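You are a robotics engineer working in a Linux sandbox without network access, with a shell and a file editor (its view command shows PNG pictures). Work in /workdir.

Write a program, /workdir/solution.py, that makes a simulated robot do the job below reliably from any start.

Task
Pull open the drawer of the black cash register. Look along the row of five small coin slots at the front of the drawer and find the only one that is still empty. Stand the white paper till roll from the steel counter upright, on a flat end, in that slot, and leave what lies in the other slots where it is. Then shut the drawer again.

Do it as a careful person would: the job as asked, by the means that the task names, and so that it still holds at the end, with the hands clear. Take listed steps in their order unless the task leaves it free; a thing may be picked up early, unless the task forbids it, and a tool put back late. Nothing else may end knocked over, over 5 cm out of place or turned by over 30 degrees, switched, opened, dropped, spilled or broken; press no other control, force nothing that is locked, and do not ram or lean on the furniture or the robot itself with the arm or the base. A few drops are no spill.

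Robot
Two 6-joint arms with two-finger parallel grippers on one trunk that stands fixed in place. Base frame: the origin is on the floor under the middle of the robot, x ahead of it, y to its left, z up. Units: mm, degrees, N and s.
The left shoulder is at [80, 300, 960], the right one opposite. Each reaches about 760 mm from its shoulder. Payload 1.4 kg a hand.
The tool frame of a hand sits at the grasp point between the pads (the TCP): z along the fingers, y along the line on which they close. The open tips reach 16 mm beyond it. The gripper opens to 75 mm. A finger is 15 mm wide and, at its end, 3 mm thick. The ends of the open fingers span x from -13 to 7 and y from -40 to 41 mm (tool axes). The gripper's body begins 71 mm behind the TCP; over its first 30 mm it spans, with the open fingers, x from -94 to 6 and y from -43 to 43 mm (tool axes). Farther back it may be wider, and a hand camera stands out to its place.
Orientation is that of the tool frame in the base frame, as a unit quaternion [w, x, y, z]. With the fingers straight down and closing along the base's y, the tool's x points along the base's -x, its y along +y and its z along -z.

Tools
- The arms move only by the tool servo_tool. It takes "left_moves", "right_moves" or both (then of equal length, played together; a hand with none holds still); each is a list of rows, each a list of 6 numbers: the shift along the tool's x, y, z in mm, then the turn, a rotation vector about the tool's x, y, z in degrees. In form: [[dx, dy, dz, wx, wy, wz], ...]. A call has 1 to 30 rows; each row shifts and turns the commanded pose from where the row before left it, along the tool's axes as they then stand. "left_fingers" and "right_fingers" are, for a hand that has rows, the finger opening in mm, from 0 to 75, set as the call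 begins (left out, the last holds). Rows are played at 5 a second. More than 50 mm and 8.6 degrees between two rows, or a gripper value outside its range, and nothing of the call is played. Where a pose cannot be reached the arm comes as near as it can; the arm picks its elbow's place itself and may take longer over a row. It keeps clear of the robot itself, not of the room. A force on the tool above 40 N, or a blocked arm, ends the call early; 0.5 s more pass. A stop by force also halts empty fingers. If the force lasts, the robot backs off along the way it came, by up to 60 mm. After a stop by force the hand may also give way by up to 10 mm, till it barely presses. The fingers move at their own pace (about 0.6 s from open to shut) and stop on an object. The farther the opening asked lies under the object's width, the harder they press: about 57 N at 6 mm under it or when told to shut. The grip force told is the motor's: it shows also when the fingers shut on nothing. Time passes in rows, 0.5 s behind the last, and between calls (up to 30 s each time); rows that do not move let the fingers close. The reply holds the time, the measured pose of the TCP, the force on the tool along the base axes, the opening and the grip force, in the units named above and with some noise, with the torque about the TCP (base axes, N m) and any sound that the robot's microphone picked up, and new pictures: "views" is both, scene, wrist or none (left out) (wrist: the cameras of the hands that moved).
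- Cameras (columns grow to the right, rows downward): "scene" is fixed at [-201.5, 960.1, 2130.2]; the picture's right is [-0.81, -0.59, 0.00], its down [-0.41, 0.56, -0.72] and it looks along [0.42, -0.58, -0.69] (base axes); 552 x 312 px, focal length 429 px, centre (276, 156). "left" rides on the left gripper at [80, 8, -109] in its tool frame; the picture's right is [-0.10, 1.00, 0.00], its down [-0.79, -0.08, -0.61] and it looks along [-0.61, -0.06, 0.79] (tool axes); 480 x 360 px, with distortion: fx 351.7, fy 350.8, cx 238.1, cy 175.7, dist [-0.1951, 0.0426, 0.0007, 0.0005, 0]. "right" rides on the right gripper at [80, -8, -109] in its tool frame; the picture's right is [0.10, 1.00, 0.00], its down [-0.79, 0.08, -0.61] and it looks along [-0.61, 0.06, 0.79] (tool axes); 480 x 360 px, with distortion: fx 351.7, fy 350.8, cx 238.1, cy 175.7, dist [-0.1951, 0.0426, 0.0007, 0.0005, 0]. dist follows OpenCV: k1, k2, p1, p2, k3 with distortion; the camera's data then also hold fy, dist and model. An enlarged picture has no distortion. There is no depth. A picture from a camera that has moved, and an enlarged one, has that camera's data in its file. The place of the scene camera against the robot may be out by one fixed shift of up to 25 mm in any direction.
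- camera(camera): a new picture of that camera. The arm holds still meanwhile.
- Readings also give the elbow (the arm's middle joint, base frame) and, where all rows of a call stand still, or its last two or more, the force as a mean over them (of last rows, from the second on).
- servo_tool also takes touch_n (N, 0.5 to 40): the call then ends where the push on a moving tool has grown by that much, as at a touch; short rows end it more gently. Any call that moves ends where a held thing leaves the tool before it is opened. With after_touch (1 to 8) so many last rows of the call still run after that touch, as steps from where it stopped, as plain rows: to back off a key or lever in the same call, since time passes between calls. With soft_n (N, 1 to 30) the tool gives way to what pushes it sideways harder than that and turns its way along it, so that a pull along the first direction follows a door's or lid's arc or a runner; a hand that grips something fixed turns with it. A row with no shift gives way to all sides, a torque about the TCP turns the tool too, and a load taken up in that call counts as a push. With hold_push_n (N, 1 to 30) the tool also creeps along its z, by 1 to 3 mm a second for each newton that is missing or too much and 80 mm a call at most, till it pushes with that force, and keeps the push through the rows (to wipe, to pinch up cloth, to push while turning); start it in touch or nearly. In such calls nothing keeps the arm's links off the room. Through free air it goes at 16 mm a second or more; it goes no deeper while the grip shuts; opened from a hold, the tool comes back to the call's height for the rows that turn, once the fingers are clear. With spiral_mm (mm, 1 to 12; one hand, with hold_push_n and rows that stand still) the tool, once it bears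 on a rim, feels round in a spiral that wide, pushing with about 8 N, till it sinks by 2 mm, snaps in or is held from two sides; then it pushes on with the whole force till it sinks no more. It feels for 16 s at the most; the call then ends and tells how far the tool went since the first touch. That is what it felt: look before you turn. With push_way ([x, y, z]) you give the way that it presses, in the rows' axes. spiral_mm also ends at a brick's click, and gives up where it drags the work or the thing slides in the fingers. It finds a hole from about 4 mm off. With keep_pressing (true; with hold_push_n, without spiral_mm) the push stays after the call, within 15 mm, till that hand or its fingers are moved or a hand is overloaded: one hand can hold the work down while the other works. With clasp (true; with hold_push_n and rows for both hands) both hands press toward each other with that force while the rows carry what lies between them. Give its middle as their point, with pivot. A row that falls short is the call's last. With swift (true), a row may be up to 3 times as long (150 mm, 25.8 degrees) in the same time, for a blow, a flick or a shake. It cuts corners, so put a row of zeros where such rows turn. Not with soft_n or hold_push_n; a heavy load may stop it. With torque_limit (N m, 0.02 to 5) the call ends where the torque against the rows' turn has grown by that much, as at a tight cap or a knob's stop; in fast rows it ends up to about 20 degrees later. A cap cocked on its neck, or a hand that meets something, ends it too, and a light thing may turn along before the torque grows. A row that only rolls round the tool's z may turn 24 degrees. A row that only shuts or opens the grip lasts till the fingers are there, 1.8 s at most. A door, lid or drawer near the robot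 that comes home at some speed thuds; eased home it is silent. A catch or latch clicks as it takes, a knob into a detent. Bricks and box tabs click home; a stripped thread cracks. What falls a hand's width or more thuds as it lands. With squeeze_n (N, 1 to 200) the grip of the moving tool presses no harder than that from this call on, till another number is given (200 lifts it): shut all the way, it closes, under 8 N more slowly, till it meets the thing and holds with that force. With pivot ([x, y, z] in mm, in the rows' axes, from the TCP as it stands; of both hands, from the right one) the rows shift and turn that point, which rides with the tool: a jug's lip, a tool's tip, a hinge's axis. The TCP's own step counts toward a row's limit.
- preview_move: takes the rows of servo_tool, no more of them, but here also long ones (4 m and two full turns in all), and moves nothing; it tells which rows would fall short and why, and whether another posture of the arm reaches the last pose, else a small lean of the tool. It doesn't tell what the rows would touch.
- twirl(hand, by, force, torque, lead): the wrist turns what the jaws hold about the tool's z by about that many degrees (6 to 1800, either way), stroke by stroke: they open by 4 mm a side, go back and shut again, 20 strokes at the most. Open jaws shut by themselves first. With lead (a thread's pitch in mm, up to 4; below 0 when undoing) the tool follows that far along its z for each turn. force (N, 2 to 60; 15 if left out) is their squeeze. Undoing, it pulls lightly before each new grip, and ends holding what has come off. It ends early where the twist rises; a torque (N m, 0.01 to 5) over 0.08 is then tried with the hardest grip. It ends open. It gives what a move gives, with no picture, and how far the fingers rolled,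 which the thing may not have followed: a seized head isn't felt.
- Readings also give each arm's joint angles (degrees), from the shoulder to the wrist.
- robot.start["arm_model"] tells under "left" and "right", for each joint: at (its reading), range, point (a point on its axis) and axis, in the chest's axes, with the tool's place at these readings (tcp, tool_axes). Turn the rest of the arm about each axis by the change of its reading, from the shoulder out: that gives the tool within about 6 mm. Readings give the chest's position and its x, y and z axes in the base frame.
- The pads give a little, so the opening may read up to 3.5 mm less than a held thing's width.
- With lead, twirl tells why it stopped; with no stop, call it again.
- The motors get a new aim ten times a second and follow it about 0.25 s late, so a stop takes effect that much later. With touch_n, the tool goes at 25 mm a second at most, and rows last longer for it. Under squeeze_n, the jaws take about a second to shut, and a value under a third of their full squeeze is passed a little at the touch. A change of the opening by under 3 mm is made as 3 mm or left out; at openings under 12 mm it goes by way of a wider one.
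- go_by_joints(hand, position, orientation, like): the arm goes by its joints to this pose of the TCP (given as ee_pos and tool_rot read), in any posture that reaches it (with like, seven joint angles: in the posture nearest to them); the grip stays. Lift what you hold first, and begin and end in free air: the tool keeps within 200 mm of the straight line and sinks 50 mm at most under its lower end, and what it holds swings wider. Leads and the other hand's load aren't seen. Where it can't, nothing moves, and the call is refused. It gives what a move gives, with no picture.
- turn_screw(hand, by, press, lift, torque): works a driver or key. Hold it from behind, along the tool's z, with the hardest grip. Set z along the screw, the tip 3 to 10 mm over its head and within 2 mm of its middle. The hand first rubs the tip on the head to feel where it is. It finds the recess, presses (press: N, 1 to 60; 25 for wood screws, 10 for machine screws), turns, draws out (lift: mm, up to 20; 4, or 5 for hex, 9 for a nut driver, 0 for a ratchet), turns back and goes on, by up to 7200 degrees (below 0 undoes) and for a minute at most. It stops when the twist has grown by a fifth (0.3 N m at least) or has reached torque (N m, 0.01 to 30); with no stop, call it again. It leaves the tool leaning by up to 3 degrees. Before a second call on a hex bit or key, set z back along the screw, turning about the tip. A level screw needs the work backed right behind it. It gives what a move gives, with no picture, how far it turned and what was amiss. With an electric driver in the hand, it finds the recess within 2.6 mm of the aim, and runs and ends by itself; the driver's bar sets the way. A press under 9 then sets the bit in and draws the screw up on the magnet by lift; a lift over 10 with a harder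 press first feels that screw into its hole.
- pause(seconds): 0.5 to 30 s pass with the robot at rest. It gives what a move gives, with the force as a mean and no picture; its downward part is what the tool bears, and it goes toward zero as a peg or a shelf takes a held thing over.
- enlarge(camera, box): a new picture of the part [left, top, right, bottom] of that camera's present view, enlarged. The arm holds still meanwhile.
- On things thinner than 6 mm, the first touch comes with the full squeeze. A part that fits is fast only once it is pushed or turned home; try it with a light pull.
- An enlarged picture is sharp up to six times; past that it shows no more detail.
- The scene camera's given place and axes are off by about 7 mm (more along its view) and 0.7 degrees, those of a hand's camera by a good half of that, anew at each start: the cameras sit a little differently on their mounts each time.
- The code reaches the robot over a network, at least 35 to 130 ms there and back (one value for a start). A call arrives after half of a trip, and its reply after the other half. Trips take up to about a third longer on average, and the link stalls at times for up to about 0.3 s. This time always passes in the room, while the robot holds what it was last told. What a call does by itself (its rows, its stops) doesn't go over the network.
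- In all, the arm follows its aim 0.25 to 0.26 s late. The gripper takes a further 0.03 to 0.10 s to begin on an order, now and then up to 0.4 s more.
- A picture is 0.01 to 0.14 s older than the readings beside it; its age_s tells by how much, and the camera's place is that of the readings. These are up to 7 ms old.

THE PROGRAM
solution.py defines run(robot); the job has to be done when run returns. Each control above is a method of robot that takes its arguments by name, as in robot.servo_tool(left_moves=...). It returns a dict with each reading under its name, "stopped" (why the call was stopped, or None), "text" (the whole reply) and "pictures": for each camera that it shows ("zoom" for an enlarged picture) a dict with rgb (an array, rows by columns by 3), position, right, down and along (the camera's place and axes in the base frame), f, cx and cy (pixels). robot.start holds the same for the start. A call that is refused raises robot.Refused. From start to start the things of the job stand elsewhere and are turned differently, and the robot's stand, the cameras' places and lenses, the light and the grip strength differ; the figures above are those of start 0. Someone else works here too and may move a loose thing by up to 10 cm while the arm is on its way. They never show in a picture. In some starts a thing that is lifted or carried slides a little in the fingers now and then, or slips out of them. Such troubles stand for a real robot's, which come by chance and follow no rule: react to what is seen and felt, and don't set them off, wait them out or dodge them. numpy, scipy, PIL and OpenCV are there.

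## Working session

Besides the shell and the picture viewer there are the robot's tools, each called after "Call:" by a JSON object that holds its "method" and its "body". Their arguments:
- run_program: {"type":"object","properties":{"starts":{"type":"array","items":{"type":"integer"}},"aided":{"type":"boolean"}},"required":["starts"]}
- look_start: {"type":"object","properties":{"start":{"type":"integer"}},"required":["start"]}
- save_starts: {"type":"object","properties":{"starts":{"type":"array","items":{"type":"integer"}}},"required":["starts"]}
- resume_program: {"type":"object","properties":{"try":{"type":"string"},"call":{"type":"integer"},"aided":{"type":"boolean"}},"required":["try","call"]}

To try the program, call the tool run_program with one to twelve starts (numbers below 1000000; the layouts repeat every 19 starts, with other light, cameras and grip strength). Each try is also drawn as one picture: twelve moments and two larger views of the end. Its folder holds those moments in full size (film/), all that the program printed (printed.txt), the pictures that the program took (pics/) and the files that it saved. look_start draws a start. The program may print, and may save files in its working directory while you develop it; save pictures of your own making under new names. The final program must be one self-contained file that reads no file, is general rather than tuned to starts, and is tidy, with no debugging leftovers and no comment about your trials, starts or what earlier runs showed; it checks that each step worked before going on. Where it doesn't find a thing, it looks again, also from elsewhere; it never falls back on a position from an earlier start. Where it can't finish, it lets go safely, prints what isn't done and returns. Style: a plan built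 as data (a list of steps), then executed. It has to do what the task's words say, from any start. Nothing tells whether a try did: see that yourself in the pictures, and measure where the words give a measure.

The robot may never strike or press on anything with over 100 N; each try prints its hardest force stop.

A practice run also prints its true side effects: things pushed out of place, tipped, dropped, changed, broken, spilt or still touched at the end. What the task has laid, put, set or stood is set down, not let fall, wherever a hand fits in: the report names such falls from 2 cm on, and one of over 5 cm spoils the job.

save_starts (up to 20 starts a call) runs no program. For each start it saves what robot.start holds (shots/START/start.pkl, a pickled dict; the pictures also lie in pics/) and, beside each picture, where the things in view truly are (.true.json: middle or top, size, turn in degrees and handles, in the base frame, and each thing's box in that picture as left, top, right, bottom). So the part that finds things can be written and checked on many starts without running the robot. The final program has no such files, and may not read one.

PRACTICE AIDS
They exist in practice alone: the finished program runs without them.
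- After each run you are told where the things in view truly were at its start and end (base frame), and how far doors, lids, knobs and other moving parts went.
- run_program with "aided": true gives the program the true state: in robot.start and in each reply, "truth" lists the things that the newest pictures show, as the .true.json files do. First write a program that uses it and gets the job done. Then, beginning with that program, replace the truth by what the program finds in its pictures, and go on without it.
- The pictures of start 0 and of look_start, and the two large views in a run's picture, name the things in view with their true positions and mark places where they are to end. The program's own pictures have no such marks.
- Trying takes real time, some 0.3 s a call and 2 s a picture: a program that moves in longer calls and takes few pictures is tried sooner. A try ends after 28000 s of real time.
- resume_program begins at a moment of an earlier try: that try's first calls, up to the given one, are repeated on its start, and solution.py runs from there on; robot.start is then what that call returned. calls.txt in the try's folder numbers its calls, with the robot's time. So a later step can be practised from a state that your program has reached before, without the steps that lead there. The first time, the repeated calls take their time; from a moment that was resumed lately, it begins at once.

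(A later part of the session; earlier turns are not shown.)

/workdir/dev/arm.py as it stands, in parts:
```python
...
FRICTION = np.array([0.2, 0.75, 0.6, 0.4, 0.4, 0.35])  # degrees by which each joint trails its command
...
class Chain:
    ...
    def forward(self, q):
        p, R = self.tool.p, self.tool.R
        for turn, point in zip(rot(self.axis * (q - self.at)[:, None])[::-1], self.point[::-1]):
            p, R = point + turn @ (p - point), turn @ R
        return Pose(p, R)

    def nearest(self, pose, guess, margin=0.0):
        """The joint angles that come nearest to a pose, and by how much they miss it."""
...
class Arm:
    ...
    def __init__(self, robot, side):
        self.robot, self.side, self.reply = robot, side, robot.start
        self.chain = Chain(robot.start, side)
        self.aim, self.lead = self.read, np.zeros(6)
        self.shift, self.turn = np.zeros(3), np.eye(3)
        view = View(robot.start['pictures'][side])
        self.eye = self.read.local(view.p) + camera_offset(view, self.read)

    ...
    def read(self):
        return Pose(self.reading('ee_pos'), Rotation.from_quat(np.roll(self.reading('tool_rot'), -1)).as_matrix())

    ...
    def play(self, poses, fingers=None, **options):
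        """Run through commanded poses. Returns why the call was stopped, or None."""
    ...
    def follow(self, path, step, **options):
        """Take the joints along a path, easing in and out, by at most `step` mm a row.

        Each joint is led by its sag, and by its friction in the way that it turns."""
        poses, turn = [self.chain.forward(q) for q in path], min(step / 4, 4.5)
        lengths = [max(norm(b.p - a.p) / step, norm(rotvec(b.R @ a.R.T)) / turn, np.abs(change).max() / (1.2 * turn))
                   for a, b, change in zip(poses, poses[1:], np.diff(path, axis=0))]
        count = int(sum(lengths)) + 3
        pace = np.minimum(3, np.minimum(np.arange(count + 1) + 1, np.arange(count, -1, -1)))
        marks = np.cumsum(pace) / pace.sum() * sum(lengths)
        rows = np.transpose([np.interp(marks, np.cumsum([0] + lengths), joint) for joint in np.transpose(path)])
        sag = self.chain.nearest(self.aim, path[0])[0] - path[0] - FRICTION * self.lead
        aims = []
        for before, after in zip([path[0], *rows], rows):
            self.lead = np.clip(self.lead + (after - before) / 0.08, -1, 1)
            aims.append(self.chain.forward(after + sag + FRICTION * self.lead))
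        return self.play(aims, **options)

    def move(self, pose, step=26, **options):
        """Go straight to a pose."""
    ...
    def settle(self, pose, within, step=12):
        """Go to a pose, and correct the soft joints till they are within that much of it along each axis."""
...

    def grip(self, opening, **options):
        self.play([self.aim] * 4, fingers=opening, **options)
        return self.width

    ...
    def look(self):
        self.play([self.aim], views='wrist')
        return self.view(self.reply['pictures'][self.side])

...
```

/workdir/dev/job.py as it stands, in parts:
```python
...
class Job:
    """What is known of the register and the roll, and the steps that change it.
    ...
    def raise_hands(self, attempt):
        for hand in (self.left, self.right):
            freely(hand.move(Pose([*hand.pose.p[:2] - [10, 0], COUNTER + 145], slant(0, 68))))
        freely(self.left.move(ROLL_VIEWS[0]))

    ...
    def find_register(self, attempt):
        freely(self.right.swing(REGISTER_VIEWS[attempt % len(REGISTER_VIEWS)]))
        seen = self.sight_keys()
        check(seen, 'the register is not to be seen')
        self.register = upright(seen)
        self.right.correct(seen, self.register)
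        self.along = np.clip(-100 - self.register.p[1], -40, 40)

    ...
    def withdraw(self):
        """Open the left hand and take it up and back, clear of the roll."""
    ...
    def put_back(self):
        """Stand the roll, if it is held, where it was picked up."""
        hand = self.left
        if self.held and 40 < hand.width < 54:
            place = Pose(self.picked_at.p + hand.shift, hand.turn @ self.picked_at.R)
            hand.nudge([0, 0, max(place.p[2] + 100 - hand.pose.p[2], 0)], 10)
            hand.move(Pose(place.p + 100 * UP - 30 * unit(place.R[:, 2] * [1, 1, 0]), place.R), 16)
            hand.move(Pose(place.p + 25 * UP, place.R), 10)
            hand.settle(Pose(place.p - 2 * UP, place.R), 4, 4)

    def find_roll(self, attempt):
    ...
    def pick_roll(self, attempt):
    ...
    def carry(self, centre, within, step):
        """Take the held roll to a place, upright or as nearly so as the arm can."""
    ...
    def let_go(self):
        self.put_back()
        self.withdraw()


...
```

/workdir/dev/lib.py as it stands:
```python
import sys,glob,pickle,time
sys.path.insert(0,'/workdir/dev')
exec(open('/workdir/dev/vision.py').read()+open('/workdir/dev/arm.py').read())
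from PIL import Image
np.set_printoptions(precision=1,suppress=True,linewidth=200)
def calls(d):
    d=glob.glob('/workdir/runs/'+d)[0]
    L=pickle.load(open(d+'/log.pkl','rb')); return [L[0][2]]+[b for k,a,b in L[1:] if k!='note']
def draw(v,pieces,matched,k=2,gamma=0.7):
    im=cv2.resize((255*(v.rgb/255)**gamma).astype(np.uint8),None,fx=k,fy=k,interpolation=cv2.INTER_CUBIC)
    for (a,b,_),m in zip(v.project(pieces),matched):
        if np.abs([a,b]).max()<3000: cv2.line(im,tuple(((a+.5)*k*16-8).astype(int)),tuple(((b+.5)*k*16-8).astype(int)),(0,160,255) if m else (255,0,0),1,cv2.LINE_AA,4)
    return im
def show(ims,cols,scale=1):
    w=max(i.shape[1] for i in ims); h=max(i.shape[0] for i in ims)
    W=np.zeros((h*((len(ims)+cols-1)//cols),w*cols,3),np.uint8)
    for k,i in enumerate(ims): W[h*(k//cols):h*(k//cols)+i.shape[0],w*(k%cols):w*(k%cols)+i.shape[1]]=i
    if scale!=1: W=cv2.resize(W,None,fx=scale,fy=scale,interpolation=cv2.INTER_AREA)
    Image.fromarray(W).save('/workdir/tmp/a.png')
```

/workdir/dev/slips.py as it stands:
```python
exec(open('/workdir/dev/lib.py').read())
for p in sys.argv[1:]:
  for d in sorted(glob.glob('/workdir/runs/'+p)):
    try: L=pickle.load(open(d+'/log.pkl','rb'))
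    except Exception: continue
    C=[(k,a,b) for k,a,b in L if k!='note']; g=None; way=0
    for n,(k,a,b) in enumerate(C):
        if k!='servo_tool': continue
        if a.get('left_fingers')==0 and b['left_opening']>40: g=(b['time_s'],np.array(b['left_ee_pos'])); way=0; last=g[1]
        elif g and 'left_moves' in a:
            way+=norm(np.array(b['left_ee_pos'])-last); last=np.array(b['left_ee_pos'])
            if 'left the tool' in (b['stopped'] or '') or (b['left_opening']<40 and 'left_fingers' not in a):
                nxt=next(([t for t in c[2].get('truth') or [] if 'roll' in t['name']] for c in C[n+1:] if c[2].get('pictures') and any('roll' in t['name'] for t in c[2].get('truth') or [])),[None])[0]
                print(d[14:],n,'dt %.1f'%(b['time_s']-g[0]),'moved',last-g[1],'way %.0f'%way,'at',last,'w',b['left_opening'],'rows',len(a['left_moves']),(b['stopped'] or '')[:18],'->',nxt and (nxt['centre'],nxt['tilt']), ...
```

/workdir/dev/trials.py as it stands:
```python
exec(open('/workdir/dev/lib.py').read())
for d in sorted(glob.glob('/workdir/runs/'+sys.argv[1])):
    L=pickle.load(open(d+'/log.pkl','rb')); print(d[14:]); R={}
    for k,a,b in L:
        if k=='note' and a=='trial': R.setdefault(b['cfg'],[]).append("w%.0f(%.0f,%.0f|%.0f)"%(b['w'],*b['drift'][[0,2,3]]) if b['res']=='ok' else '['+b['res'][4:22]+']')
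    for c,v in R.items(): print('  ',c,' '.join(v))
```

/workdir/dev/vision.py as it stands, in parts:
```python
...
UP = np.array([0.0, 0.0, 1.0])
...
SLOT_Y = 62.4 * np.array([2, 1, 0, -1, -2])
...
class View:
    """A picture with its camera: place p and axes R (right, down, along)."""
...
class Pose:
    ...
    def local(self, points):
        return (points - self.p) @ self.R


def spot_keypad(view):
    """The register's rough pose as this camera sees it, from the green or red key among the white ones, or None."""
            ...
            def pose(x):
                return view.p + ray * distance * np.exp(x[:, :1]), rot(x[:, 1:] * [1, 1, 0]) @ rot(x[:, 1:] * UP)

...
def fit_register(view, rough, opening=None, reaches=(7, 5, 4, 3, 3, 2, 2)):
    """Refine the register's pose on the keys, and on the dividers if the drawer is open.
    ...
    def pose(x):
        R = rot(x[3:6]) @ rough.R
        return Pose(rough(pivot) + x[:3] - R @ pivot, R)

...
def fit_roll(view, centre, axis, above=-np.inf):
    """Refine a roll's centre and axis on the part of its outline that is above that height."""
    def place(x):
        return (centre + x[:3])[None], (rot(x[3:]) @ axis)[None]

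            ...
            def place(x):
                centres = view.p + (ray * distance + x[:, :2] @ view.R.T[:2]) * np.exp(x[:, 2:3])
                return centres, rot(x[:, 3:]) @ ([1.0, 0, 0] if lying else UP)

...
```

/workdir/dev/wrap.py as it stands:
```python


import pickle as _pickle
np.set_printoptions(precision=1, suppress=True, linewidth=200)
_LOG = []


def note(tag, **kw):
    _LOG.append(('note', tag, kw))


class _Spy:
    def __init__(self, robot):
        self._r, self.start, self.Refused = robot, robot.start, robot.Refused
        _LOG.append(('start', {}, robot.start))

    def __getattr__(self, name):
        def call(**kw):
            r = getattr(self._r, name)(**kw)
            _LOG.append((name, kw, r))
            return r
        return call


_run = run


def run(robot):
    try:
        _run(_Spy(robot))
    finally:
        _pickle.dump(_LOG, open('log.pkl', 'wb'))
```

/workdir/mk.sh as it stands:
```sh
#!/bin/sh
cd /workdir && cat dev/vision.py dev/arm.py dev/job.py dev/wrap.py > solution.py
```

```bash
cd /workdir && python3 - <<'E'
s=open('dev/arm.py').read()
s=s.replace("self.aim, self.lead = self.read, np.zeros(6)\n        self.shift","self.aim, self.lead, self.sag = self.read, np.zeros(6), np.zeros(6)\n        self.shift")
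s=s.replace("        sag = self.chain.nearest(self.aim","        self.sag = self.chain.nearest(self.aim").replace("after + sag + FRICTION","after + self.sag + FRICTION")
s=s.replace('''    def grip(self, opening''','''    def relax(self):
        """After a move into contact, take the command back to where the arm is, so that it presses no more."""
        self.lead = np.zeros(6)
        self.play([self.chain.forward(self.joints + self.sag)] * 2)

    def grip(self, opening''')
open('dev/arm.py','w').write(s)
s=open('dev/job.py').read()
s=s.replace("""            hand.move(Pose(place.p + 25 * UP, place.R), 10)
            hand.settle(Pose(place.p - 2 * UP, place.R), 4, 4)
""","""            hand.settle(Pose(place.p + 25 * UP, place.R), 4)
            hand.move(Pose(place.p - 3 * UP, place.R), 4)
            hand.relax()
""")
open('dev/job.py','w').write(s)
E
cat > dev/diag2.py <<'E'

def run(robot):
    global GRASP, GRASP_SHORT, SQUEEZE
    job = Job(robot); job.raise_hands(0); job.find_register(0); job.slot, job.opening = SLOT_Y[1], 288
    h = job.left
    def inhand():
        s = fit_roll(h.look(), h.pose(job.held[0]), h.pose.R @ job.held[1])
        return np.r_[h.pose.local(s.centre), np.degrees(np.arctan2(*(s.axis @ h.pose.R)[[2, 0]])), h.width]
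    for d, short, squeeze in [(3, 2, 200), (12, 6, 200), (22, 2, 200)] * 8:
        GRASP, GRASP_SHORT, SQUEEZE = np.array([0, 0, 25 - d]), short, squeeze
        try:
            job.find_roll(0)
        except Trouble as t:
            note('trial', cfg=(d, short, squeeze), res=str(t)); break
        try:
            job.pick_roll(0)
            a = inhand()
            job.carry(np.array([600, 200, 960.]), np.inf, 20)
            job.carry(np.array([540, 380, 960.]), np.inf, 20)
            job.carry(np.array([550, 280, 950.]), 4, 20)
            note('trial', cfg=(d, short, squeeze), res='ok', w=a[4], drift=inhand() - a)
            job.carry(np.array([550, 280, 923.]), np.inf, 4)
            h.relax()
            job.withdraw()
        except Trouble as t:
            note('trial', cfg=(d, short, squeeze), res=str(t))
    job.let_go()
E
cat dev/vision.py dev/arm.py dev/job.py dev/diag2.py dev/wrap.py > solution.py
```

```text
(no output)
```

Call:
{"method": "run_program", "body": {"starts": [104,106,100,102,110,111,114,116], "aided": true}}

```text
start 104: the program ran to its end; ended at 1115 s after 544 calls; force stops 0; side effects: none; picture: runs/025_start104/film.png
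truly, at the start (base frame, mm): cash register cash drawer middle [875.0, -100.0, 936.0], slid to 0.0 (shut 0.0, open 300.0); till roll middle [616.0, 215.0, 925.0], turned 44.0 degrees
truly, at the end (base frame, mm): cash register cash drawer middle [875.0, -100.0, 936.0], slid to 0.0 (shut 0.0, open 300.0); till roll middle [546.0, 280.0, 925.0], turned 64.0 degrees; cash register cash key middle [827.0, -219.0, 1054.0], slid to -0.0 (shut 0.0, open 2.0)
truly, parts that move: cash register cash drawer slides from 0 (shut) to 300 (open) mm: 0 at the start, 0 to 0 on the way, 0 at the end; cash register cash key slides from 0 (shut) to 2 (open) mm: -0 at the start, -0 to -0 on the way, -0 at the end; cash register one key slides from 0 (shut) to 2 (open) mm: -0 at the start, -0 to -0 on the way, -0 at the end; cash register five key slides from 0 (shut) to 2 (open) mm: -0 at the start, -0 to -0 on the way, -0 at the end

start 106: the program crashed; ended at 55 s after 26 calls; force stops 0; side effects: none; picture: runs/025_start106/film.png
truly, at the start (base frame, mm): cash register cash drawer middle [875.0, -100.0, 936.0], slid to 0.0 (shut 0.0, open 300.0); till roll middle [554.0, 225.0, 925.0], turned -84.0 degrees
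truly, at the end (base frame, mm): cash register cash drawer middle [875.0, -100.0, 936.0], slid to 0.0 (shut 0.0, open 300.0); till roll middle [549.0, 282.0, 925.0], turned -70.0 degrees; cash register cash key middle [827.0, -219.0, 1054.0], slid to -0.0 (shut 0.0, open 2.0)
truly, parts that move: cash register cash drawer slides from 0 (shut) to 300 (open) mm: 0 at the start, 0 to 0 on the way, 0 at the end; cash register cash key slides from 0 (shut) to 2 (open) mm: -0 at the start, -0 to -0 on the way, -0 at the end; cash register one key slides from 0 (shut) to 2 (open) mm: -0 at the start, -0 to -0 on the way, -0 at the end; cash register five key slides from 0 (shut) to 2 (open) mm: -0 at the start, -0 to -0 on the way, -0 at the end
Traceback (most recent call last):
  File "solution.py", line 1000, in run
    _run(_Spy(robot))
    ~~~~^^^^^^^^^^^^^
  File "solution.py", line 955, in run
    job.find_roll(0)
    ~~~~~~~~~~~~~^^^
  File "solution.py", line 809, in find_roll
    self.withdraw()
    ~~~~~~~~~~~~~^^
  File "solution.py", line 789, in withdraw
    hand.grip(max(hand.width, 58))
    ~~~~~~~~~^^^^^^^^^^^^^^^^^^^^^
  File "solution.py", line 536, in grip
    self.play([self.aim] * 4, fingers=opening, **options)
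    ~~~~~~~~~^^^^^^^^^^^^^^^^^^^^^^^^^^^^^^^^^^^^^^^^^^^^
  File "solution.py", line 475, in play
    self.reply = self.robot.servo_tool(**orders, **options)
                 ~~~~~~~~~~~~~~~~~~~~~^^^^^^^^^^^^^^^^^^^^^
  File "solution.py", line 989, in call
    r = getattr(self._r, name)(**kw)
Refused: 75.1 is not a number from 0 to 75

start 100: the program ran to its end; ended at 1120 s after 557 calls; force stops 0; side effects: none; picture: runs/025_start100/film.png
truly, at the start (base frame, mm): cash register cash drawer middle [825.0, -100.0, 936.0], slid to 0.0 (shut 0.0, open 300.0); till roll middle [526.0, 261.0, 925.0], turned 49.0 degrees
truly, at the end (base frame, mm): cash register cash drawer middle [825.0, -100.0, 936.0], slid to 0.0 (shut 0.0, open 300.0); till roll middle [548.0, 279.0, 925.0], turned 66.0 degrees; cash register cash key middle [777.0, -219.0, 1054.0], slid to -0.0 (shut 0.0, open 2.0); cash register void key middle [846.0, -219.0, 1076.0], slid to -0.0 (shut 0.0, open 2.0); cash register one key middle [800.0, -75.0, 1061.0], slid to -0.0 (shut 0.0, open 2.0); cash register five key middle [823.0, -99.0, 1068.0], slid to -0.0 (shut 0.0, open 2.0)
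truly, parts that move: cash register cash drawer slides from 0 (shut) to 300 (open) mm: 0 at the start, 0 to 0 on the way, 0 at the end; cash register one key slides from 0 (shut) to 2 (open) mm: -0 at the start, -0 to -0 on the way, -0 at the end; cash register five key slides from 0 (shut) to 2 (open) mm: -0 at the start, -0 to -0 on the way, -0 at the end; cash register cash key slides from 0 (shut) to 2 (open) mm: -0 at the start, -0 to -0 on the way, -0 at the end; cash register void key slides from 0 (shut) to 2 (open) mm: -0 at the start, -0 to -0 on the way, -0 at the end

start 102: the program ran to its end; ended at 1118 s after 557 calls; force stops 0; side effects: none; picture: runs/025_start102/film.png
truly, at the start (base frame, mm): cash register cash drawer middle [875.0, -100.0, 936.0], slid to 0.0 (shut 0.0, open 300.0); till roll middle [622.0, 305.0, 925.0], turned 34.0 degrees
truly, at the end (base frame, mm): cash register cash drawer middle [875.0, -100.0, 936.0], slid to 0.0 (shut 0.0, open 300.0); till roll middle [546.0, 284.0, 925.0], turned 19.0 degrees; cash register cash key middle [827.0, -219.0, 1054.0], slid to -0.0 (shut 0.0, open 2.0)
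truly, parts that move: cash register cash drawer slides from 0 (shut) to 300 (open) mm: 0 at the start, 0 to 0 on the way, 0 at the end; cash register cash key slides from 0 (shut) to 2 (open) mm: -0 at the start, -0 to -0 on the way, -0 at the end; cash register one key slides from 0 (shut) to 2 (open) mm: -0 at the start, -0 to -0 on the way, -0 at the end; cash register five key slides from 0 (shut) to 2 (open) mm: -0 at the start, -0 to -0 on the way, -0 at the end

start 110: the program ran to its end; ended at 1136 s after 575 calls; force stops 0; side effects: none; picture: runs/025_start110/film.png
truly, at the start (base frame, mm): cash register cash drawer middle [875.0, -100.0, 936.0], slid to 0.0 (shut 0.0, open 300.0); till roll middle [631.0, 282.0, 925.0], turned 0.0 degrees
truly, at the end (base frame, mm): cash register cash drawer middle [875.0, -100.0, 936.0], slid to 0.0 (shut 0.0, open 300.0); till roll middle [547.0, 282.0, 925.0], turned 3.0 degrees; cash register cash key middle [827.0, -219.0, 1054.0], slid to -0.0 (shut 0.0, open 2.0)
truly, parts that move: cash register cash drawer slides from 0 (shut) to 300 (open) mm: 0 at the start, 0 to 0 on the way, 0 at the end; cash register cash key slides from 0 (shut) to 2 (open) mm: -0 at the start, -0 to -0 on the way, -0 at the end; cash register one key slides from 0 (shut) to 2 (open) mm: -0 at the start, -0 to -0 on the way, -0 at the end; cash register five key slides from 0 (shut) to 2 (open) mm: -0 at the start, -0 to -0 on the way, -0 at the end

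start 111: the program crashed; ended at 135 s after 65 calls; force stops 0; side effects: none; picture: runs/025_start111/film.png
truly, at the start (base frame, mm): cash register cash drawer middle [875.0, -100.0, 936.0], slid to 0.0 (shut 0.0, open 300.0); till roll middle [640.0, 258.0, 925.0], turned 4.0 degrees
truly, at the end (base frame, mm): cash register cash drawer middle [875.0, -100.0, 936.0], slid to 0.0 (shut 0.0, open 300.0); till roll middle [542.0, 278.0, 925.0], turned 18.0 degrees; cash register cash key middle [827.0, -219.0, 1054.0], slid to -0.0 (shut 0.0, open 2.0); round tray middle [930.0, 350.0, 912.0], turned 0.0 degrees
truly, parts that move: cash register cash drawer slides from 0 (shut) to 300 (open) mm: 0 at the start, 0 to 0 on the way, 0 at the end; cash register cash key slides from 0 (shut) to 2 (open) mm: -0 at the start, -0 to -0 on the way, -0 at the end; cash register one key slides from 0 (shut) to 2 (open) mm: -0 at the start, -0 to -0 on the way, -0 at the end; cash register five key slides from 0 (shut) to 2 (open) mm: -0 at the start, -0 to -0 on the way, -0 at the end
Traceback (most recent call last):
  File "solution.py", line 1000, in run
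    _run(_Spy(robot))
    ~~~~^^^^^^^^^^^^^
  File "solution.py", line 955, in run
    job.find_roll(0)
    ~~~~~~~~~~~~~^^^
  File "solution.py", line 809, in find_roll
    self.withdraw()
    ~~~~~~~~~~~~~^^
  File "solution.py", line 789, in withdraw
    hand.grip(max(hand.width, 58))
    ~~~~~~~~~^^^^^^^^^^^^^^^^^^^^^
  File "solution.py", line 536, in grip
    self.play([self.aim] * 4, fingers=opening, **options)
    ~~~~~~~~~^^^^^^^^^^^^^^^^^^^^^^^^^^^^^^^^^^^^^^^^^^^^
  File "solution.py", line 475, in play
    self.reply = self.robot.servo_tool(**orders, **options)
                 ~~~~~~~~~~~~~~~~~~~~~^^^^^^^^^^^^^^^^^^^^^
  File "solution.py", line 989, in call
    r = getattr(self._r, name)(**kw)
Refused: 75.1 is not a number from 0 to 75

start 114: the program ran to its end; ended at 1084 s after 528 calls; force stops 0; side effects: none; picture: runs/025_start114/film.png
truly, at the start (base frame, mm): cash register cash drawer middle [875.0, -50.0, 936.0], slid to 0.0 (shut 0.0, open 300.0); till roll middle [551.0, 361.0, 925.0], turned 143.0 degrees
truly, at the end (base frame, mm): cash register cash drawer middle [875.0, -50.0, 936.0], slid to 0.0 (shut 0.0, open 300.0); till roll middle [549.0, 279.0, 925.0], turned 156.0 degrees; cash register cash key middle [827.0, -169.0, 1054.0], slid to -0.0 (shut 0.0, open 2.0)
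truly, parts that move: cash register cash drawer slides from 0 (shut) to 300 (open) mm: 0 at the start, 0 to 0 on the way, 0 at the end; cash register cash key slides from 0 (shut) to 2 (open) mm: -0 at the start, -0 to -0 on the way, -0 at the end; cash register one key slides from 0 (shut) to 2 (open) mm: -0 at the start, -0 to -0 on the way, -0 at the end; cash register five key slides from 0 (shut) to 2 (open) mm: -0 at the start, -0 to -0 on the way, -0 at the end

start 116: the program crashed; ended at 146 s after 75 calls; force stops 0; side effects: none; picture: runs/025_start116/film.png
truly, at the start (base frame, mm): cash register cash drawer middle [875.0, -100.0, 936.0], slid to 0.0 (shut 0.0, open 300.0); till roll middle [518.0, 290.0, 925.0], turned 67.0 degrees
truly, at the end (base frame, mm): cash register cash drawer middle [875.0, -100.0, 936.0], slid to 0.0 (shut 0.0, open 300.0); till roll middle [548.0, 280.0, 925.0], turned 69.0 degrees; cash register cash key middle [827.0, -219.0, 1054.0], slid to -0.0 (shut 0.0, open 2.0); round tray middle [930.0, 350.0, 912.0], turned 0.0 degrees
truly, parts that move: cash register cash drawer slides from 0 (shut) to 300 (open) mm: 0 at the start, 0 to 0 on the way, 0 at the end; cash register cash key slides from 0 (shut) to 2 (open) mm: -0 at the start, -0 to -0 on the way, -0 at the end; cash register one key slides from 0 (shut) to 2 (open) mm: -0 at the start, -0 to -0 on the way, -0 at the end; cash register five key slides from 0 (shut) to 2 (open) mm: -0 at the start, -0 to -0 on the way, -0 at the end
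Traceback (most recent call last):
  File "solution.py", line 1000, in run
    _run(_Spy(robot))
    ~~~~^^^^^^^^^^^^^
  File "solution.py", line 955, in run
    job.find_roll(0)
    ~~~~~~~~~~~~~^^^
  File "solution.py", line 809, in find_roll
    self.withdraw()
    ~~~~~~~~~~~~~^^
  File "solution.py", line 789, in withdraw
    hand.grip(max(hand.width, 58))
    ~~~~~~~~~^^^^^^^^^^^^^^^^^^^^^
  File "solution.py", line 536, in grip
    self.play([self.aim] * 4, fingers=opening, **options)
    ~~~~~~~~~^^^^^^^^^^^^^^^^^^^^^^^^^^^^^^^^^^^^^^^^^^^^
  File "solution.py", line 475, in play
    self.reply = self.robot.servo_tool(**orders, **options)
                 ~~~~~~~~~~~~~~~~~~~~~^^^^^^^^^^^^^^^^^^^^^
  File "solution.py", line 989, in call
    r = getattr(self._r, name)(**kw)
Refused: 75.1 is not a number from 0 to 75
```

```bash
cd /workdir; ./mk.sh; python3 dev/trials.py '025*' | sed 's/\[roll slipped out o\]/SLIP/g; s/w4[0-9]//g; s/(-\?0,-\?0|-\?0)/./g'; python3 dev/slips.py '025*' | awk '{printf "%s:%s ", $1, $4} END {print ""}'; python3 dev/slips.py '025*' | grep -v ', 0) '
```

```text
025_start100
   (3, 2, 200) (-1,7|-9) (2,-3|13) SLIP SLIP . SLIP (-1,2|2) (0,0|3)
   (12, 6, 200) (2,-2|-0) . (2,-2|7) . . (3,0|9) (1,-1|7) .
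   (22, 2, 200) (3,-8|15) . (3,2|6) (1,1|8) (2,-1|7) (2,-0|7) . .
025_start102
   (3, 2, 200) . . . . . . . .
   (12, 6, 200) . . . . . . . .
   (22, 2, 200) (0,-1|1) . . . (0,-1|1) . . .
025_start104
   (3, 2, 200) . (2,-1|11) (2,-1|9) (2,-1|9) . SLIP SLIP .
   (12, 6, 200) SLIP . SLIP (4,9|-3) (3,3|4) (4,4|-2) . .
   (22, 2, 200) (-0,2|-2) (3,0|9) (-0,2|-2) . (1,3|0) (-1,-3|-13) . .
025_start106
   (3, 2, 200) (2,-2|11)
025_start110
   (3, 2, 200) . . . . . . . .
   (12, 6, 200) . (0,-0|1) . (0,-2|4) . . (0,-2|3) (0,-2|4)
   (22, 2, 200) (0,-1|1) . . . . . . .
025_start111
   (3, 2, 200) SLIP
   (12, 6, 200) .
   (22, 2, 200) (3,-2|2)
025_start114
   (3, 2, 200) . (-0,1|-0) . SLIP SLIP . . .
   (12, 6, 200) . (0,3|-4) (0,2|-3) . SLIP (1,4|-3) SLIP (1,-1|8)
   (22, 2, 200) (0,-0|-1) (-0,1|-1) (1,-0|-1) (1,6|-0) (-0,2|-3) (1,5|-1) (0,-0|1) (1,3|0)
025_start116
   (3, 2, 200) (1,-5|3)
   (12, 6, 200) SLIP
   (22, 2, 200) .
025_start100:2.1 025_start100:5.3 025_start100:4.8 025_start104:6.4 025_start104:5.4 025_start104:5.4 025_start104:1.8 025_start111:5.2 025_start114:5.7 025_start114:2.1 025_start114:5.8 025_start114:5.2 025_start116:5.3 
```

```bash
cd /workdir && sed -i 's/hand.grip(max(hand.width, 58))/hand.grip(float(np.clip(hand.width, 58, 75)))/' dev/job.py && cat > dev/front.py <<'E'
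exec(open('/workdir/dev/lib.py').read())
def views(run):
    out=[]
    C=calls(run)
    for n,b in enumerate(C):
        for cam,pic in (b.get('pictures') or {}).items():
            dr=[t for t in b.get('truth') or [] if 'drawer' in t['name']]
            if cam=='right' and dr and dr[0]['now']>200:
                v=View(pic); seen=spot_keypad(v)
                if seen is None: continue
                seen=fit_register(v,seen)[0]; seen,o,k,dv=fit_register(v,seen,dr[0]['now'],(10,8,5,3,3,2))
                D=Pose(seen([-o,0,0]),seen.R); res=[v]
                if n+1<len(C) and 'zoom' in (C[n+1].get('pictures') or {}): res.append(View(C[n+1]['pictures']['zoom']))
                for q in res: q.p=D.local(q.p); q.R=D.R.T@q.R
                out.append(res)
    return out
if __name__=='__main__':
    V=views('021_start111'); v,z=V[-1]; print(v.p)
    lines=[[[x,-160,zz],[x,160,zz]] for x,zz in eval(sys.argv[1])]+[[[40,y,zz],[260,y,zz]] for y,zz in eval(sys.argv[2])]
    P=[]
    for a,b in np.array(lines,float):
        for t in np.arange(0,1,0.05): P.append([a+(b-a)*t,a+(b-a)*(t+0.012),a])
    P=np.array(P)
    show([draw(v,P,np.zeros(len(P),bool),2,0.5)[:,:520],draw(z,P,np.zeros(len(P),bool),2,0.5)],2)
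E
python3 dev/front.py "[(16,86),(36,86),(40,58.7),(40,23),(132.4,65.5),(-5,70)]" "[(156,65)]"
```

```text
[ -45.9 -186.1  415.1]
```

View /workdir/tmp/a.png

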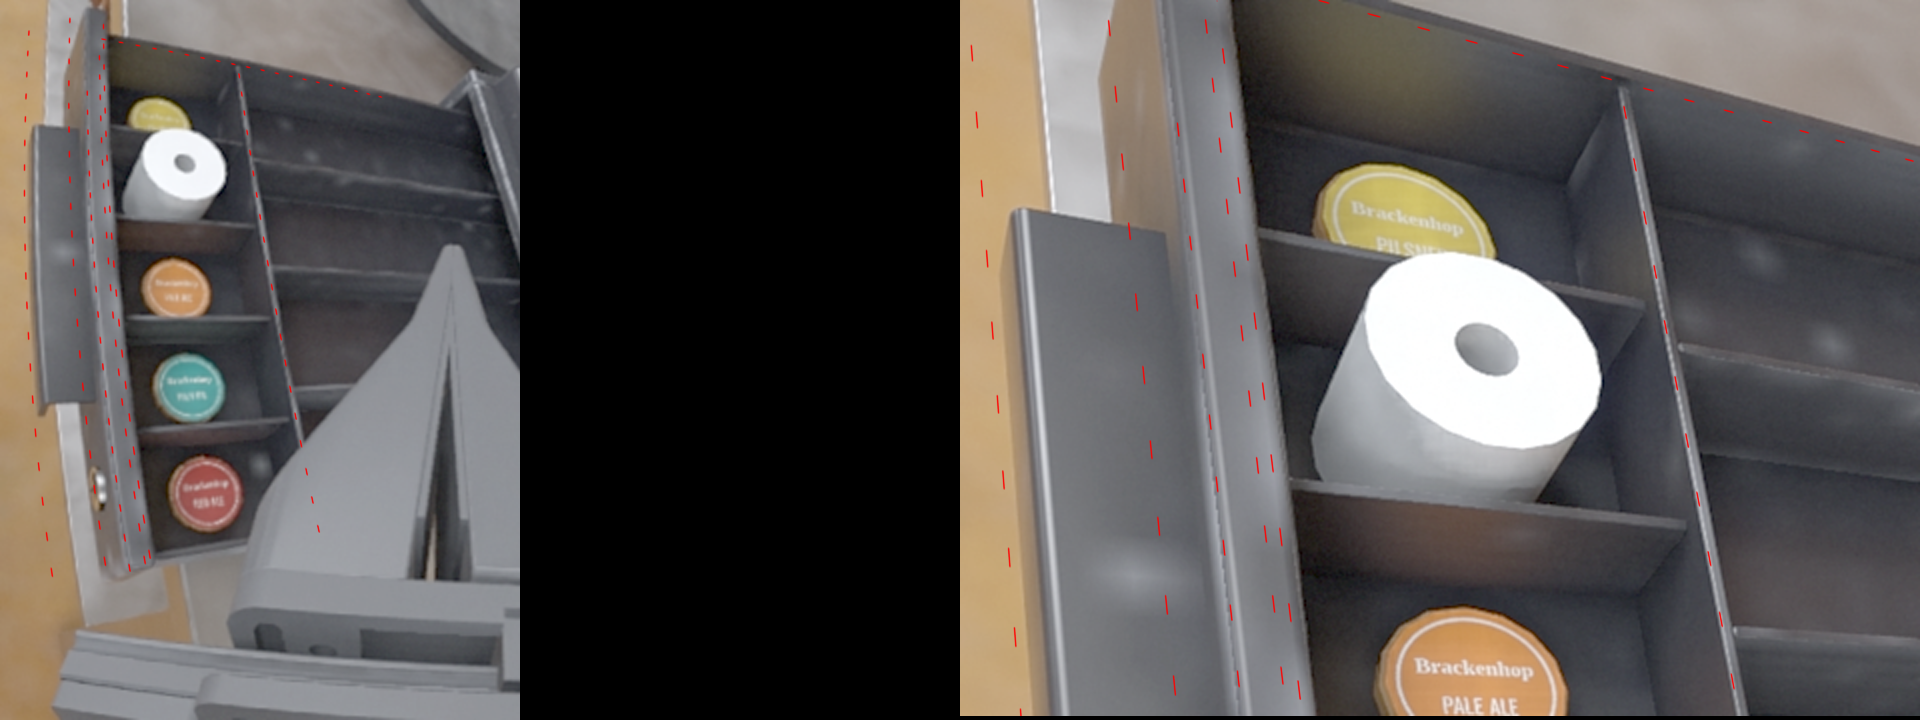

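```bash
cd /workdir && ls && cat mk.sh && wc -l dev/*.py && cat dev/arm.py
```

```text
dev
mk.sh
pics
runs
shots
solution.py
start0
tmp
#!/bin/sh
cd /workdir && cat dev/vision.py dev/arm.py dev/job.py dev/wrap.py > solution.py
    12 dev/aims.py
   186 dev/arm.py
   172 dev/arm_018.py
   156 dev/arm_old.py
    56 dev/ba.py
    65 dev/base.py
    11 dev/diag1.py
    27 dev/diag2.py
    14 dev/e1.py
    20 dev/e2.py
    17 dev/e3.py
    31 dev/e4.py
    36 dev/e5.py
    62 dev/fing.py
    22 dev/fric.py
    24 dev/front.py
    17 dev/hyst.py
    10 dev/inhand.py
   385 dev/job.py
    95 dev/job1.py
    16 dev/job2.py
   251 dev/job_018.py
   349 dev/job_019.py
    35 dev/kin.py
    11 dev/layouts.py
    19 dev/lib.py
    14 dev/logs.py
    24 dev/notes.py
    66 dev/obs.py
    21 dev/obs2.py
    18 dev/obs3.py
    18 dev/obs4.py
    42 dev/obs5.py
    19 dev/overlap.py
     9 dev/pe.py
    20 dev/sheet.py
    14 dev/slips.py
    19 dev/sum.py
    27 dev/t1.py
     7 dev/t2.py
    33 dev/t3.py
     8 dev/t4.py
    24 dev/t5.py
    11 dev/t6.py
    18 dev/t7.py
    13 dev/tok.py
     6 dev/trials.py
    23 dev/tv1.py
    37 dev/tv2.py
    11 dev/tv3.py
    54 dev/v0.py
   372 dev/vision.py
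    32 dev/wrap.py
    17 dev/wy.py
  3076 total


# ---------------------------------------------------------------- the arms

FRICTION = np.array([0.2, 0.75, 0.6, 0.4, 0.4, 0.35])  # degrees by which each joint trails its command


class Trouble(Exception):
    """A step did not work."""


def slant(heading, pitch, roll=0.0):
    """Tool axes for fingers that point along a heading, pitched down, closing level, then rolled (degrees)."""
    return rot([0, 0, heading]) @ rot([0, 90 + pitch, 0]) @ rot([0, 0, roll])


class Chain:
    """Kinematics of an arm, in the base frame."""

    def __init__(self, start, side):
        model = {name: np.array(value) for name, value in start['arm_model'][side].items()}
        chest = Pose(start['chest position'], np.transpose(start['chest axes']))
        self.used = norm(model['axis']) > 0.5
        self.at, self.range = model['at'][self.used], model['range'][self.used]
        self.axis, self.point = unit(model['axis'][self.used]) @ chest.R.T, chest(model['point'][self.used])
        self.tool = Pose(chest(model['tcp']), chest.R @ Rotation.from_matrix(model['tool_axes'].T).as_matrix())

    def forward(self, q):
        p, R = self.tool.p, self.tool.R
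        for turn, point in zip(rot(self.axis * (q - self.at)[:, None])[::-1], self.point[::-1]):
            p, R = point + turn @ (p - point), turn @ R
        return Pose(p, R)

    def nearest(self, pose, guess, margin=0.0):
        """The joint angles that come nearest to a pose, and by how much they miss it."""
        low, high = self.range[:, 0] + margin * np.array([3, 3, 24, 3, 3, 1]), self.range[:, 1] - 2 * margin

        def misses(q):
            got = self.forward(q)
            return np.r_[got.p - pose.p, 3 * rotvec(got.R @ pose.R.T)]

        result = least_squares(misses, np.clip(guess, low + 0.1, high - 0.1), bounds=(low, high), max_nfev=40, xtol=1e-5)
        return result.x, norm(result.fun)

    def inverse(self, pose, guess):
        """Joint angles for a pose, clear of the joints' ends and of the stretched elbow, or None."""
        for start in (guess, self.at):
            q, miss = self.nearest(pose, start, margin=1.0)
            if miss < 0.5:
                return q
        return None


class Arm:
    """One arm. Its methods take and give true poses: the readings, corrected by what the cameras last showed."""

    def __init__(self, robot, side):
        self.robot, self.side, self.reply = robot, side, robot.start
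        self.chain = Chain(robot.start, side)
        self.aim, self.lead, self.sag = self.read, np.zeros(6), np.zeros(6)
        self.shift, self.turn = np.zeros(3), np.eye(3)
        view = View(robot.start['pictures'][side])
        self.eye = self.read.local(view.p) + camera_offset(view, self.read)

    def reading(self, name):
        return np.array(self.reply[f'{self.side}_{name}'], float)

    @property
    def read(self):
        return Pose(self.reading('ee_pos'), Rotation.from_quat(np.roll(self.reading('tool_rot'), -1)).as_matrix())

    @property
    def pose(self):
        return Pose(self.read.p + self.shift, self.turn @ self.read.R)

    @property
    def joints(self):
        return self.chain.nearest(self.read, self.reading('joint angles')[self.chain.used])[0]

    def as_read(self, pose):
        return Pose(pose.p - self.shift, self.turn.T @ pose.R)

    @property
    def width(self):
        return float(self.reading('opening'))

    def bend(self, pose):
        """The elbow's angle at a pose, or 0 if it is out of reach."""
        q = self.chain.inverse(self.as_read(pose), self.joints)
        return 0 if q is None else q[2]

    def correct(self, seen, known):
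        """Something that was taken to lie at `seen` lies at `known`: the hand is off by as much."""
        self.shift = known(seen.local(self.pose.p)) - self.read.p
        self.turn = known.R @ seen.R.T @ self.turn

    def play(self, poses, fingers=None, **options):
        """Run through commanded poses. Returns why the call was stopped, or None."""
        for first in range(0, len(poses), 30):
            path = [self.aim] + poses[first:first + 30]
            rows = [np.r_[a.local(b.p), rotvec(a.R.T @ b.R)].tolist() for a, b in zip(path, path[1:])]
            orders = {f'{self.side}_moves': rows, **({} if fingers is None else {f'{self.side}_fingers': fingers})}
            self.reply = self.robot.servo_tool(**orders, **options)
            stopped = self.reply['stopped'] or ('out of reach' if 'out of reach' in self.reply['text'] else None)
            self.aim = path[-1]
            if stopped or 'soft_n' in options:
                self.aim, self.lead = self.read, np.zeros(6)
            if stopped:
                return stopped
        return None

    def follow(self, path, step, **options):
        """Take the joints along a path, easing in and out, by at most `step` mm a row.

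        Each joint is led by its sag, and by its friction in the way that it turns."""
        poses, turn = [self.chain.forward(q) for q in path], min(step / 4, 4.5)
        lengths = [max(norm(b.p - a.p) / step, norm(rotvec(b.R @ a.R.T)) / turn, np.abs(change).max() / (1.2 * turn))
                   for a, b, change in zip(poses, poses[1:], np.diff(path, axis=0))]
        count = int(sum(lengths)) + 3
        pace = np.minimum(3, np.minimum(np.arange(count + 1) + 1, np.arange(count, -1, -1)))
        marks = np.cumsum(pace) / pace.sum() * sum(lengths)
        rows = np.transpose([np.interp(marks, np.cumsum([0] + lengths), joint) for joint in np.transpose(path)])
        self.sag = self.chain.nearest(self.aim, path[0])[0] - path[0] - FRICTION * self.lead
        aims = []
        for before, after in zip([path[0], *rows], rows):
            self.lead = np.clip(self.lead + (after - before) / 0.08, -1, 1)
            aims.append(self.chain.forward(after + self.sag + FRICTION * self.lead))
        return self.play(aims, **options)

    def move(self, pose, step=26, **options):
        """Go straight to a pose."""
        start, goal = self.read, self.as_read(pose)
        turn = rotvec(goal.R @ start.R.T)
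        path = [self.joints]
        for t in np.linspace(0, 1, int(max(norm(goal.p - start.p) / 15, norm(turn) / 4)) + 2)[1:]:
            path.append(self.chain.nearest(Pose(start.p + t * (goal.p - start.p), rot(t * turn) @ start.R), path[-1])[0])
        return self.follow(path, step, **options)

    def nudge(self, shift, step=20, **options):
        return self.move(Pose(self.pose.p + shift, self.pose.R), step, **options)

    def settle(self, pose, within, step=12):
        """Go to a pose, and correct the soft joints till they are within that much of it along each axis."""
        for _ in range(5):
            stopped = self.move(pose, step)
            if stopped or (np.abs(self.pose.p - pose.p) < within).all():
                return stopped
            step = min(step, 8)
        return None

    def swing(self, pose, **options):
        """Go to a pose along a straight line of the joints."""
        end = self.chain.inverse(self.as_read(pose), self.joints)
        if end is None:
            raise Trouble(f'the {self.side} hand cannot reach {pose.p.round()}')
        return self.follow(np.linspace(self.joints, end, 40), 26, **options)

    def relax(self):
        """After a move into contact, take the command back to where the arm is, so that it presses no more."""
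        self.lead = np.zeros(6)
        self.play([self.chain.forward(self.joints + self.sag)] * 2)

    def grip(self, opening, **options):
        self.play([self.aim] * 4, fingers=opening, **options)
        return self.width

    def view(self, picture):
        view = View(picture)
        view.p = self.pose(self.eye)
        view.R = self.turn @ view.R
        return view

    def look(self):
        self.play([self.aim], views='wrist')
        return self.view(self.reply['pictures'][self.side])

    def look_closer(self, view, points):
        return self.view(enlarge(self.robot, self.side, view, points))


def enlarge(robot, camera, view, points):
    """An enlarged picture of the part of a view that holds these points."""
    uv = view.project(points)
    low = np.clip(uv.min(0) - 8, 0, view.size - 30)
    high = np.clip(uv.max(0) + 8, low + 30, view.size)
    return robot.enlarge(camera=camera, box=[int(v) for v in np.r_[low, high]])['pictures']['zoom']
```

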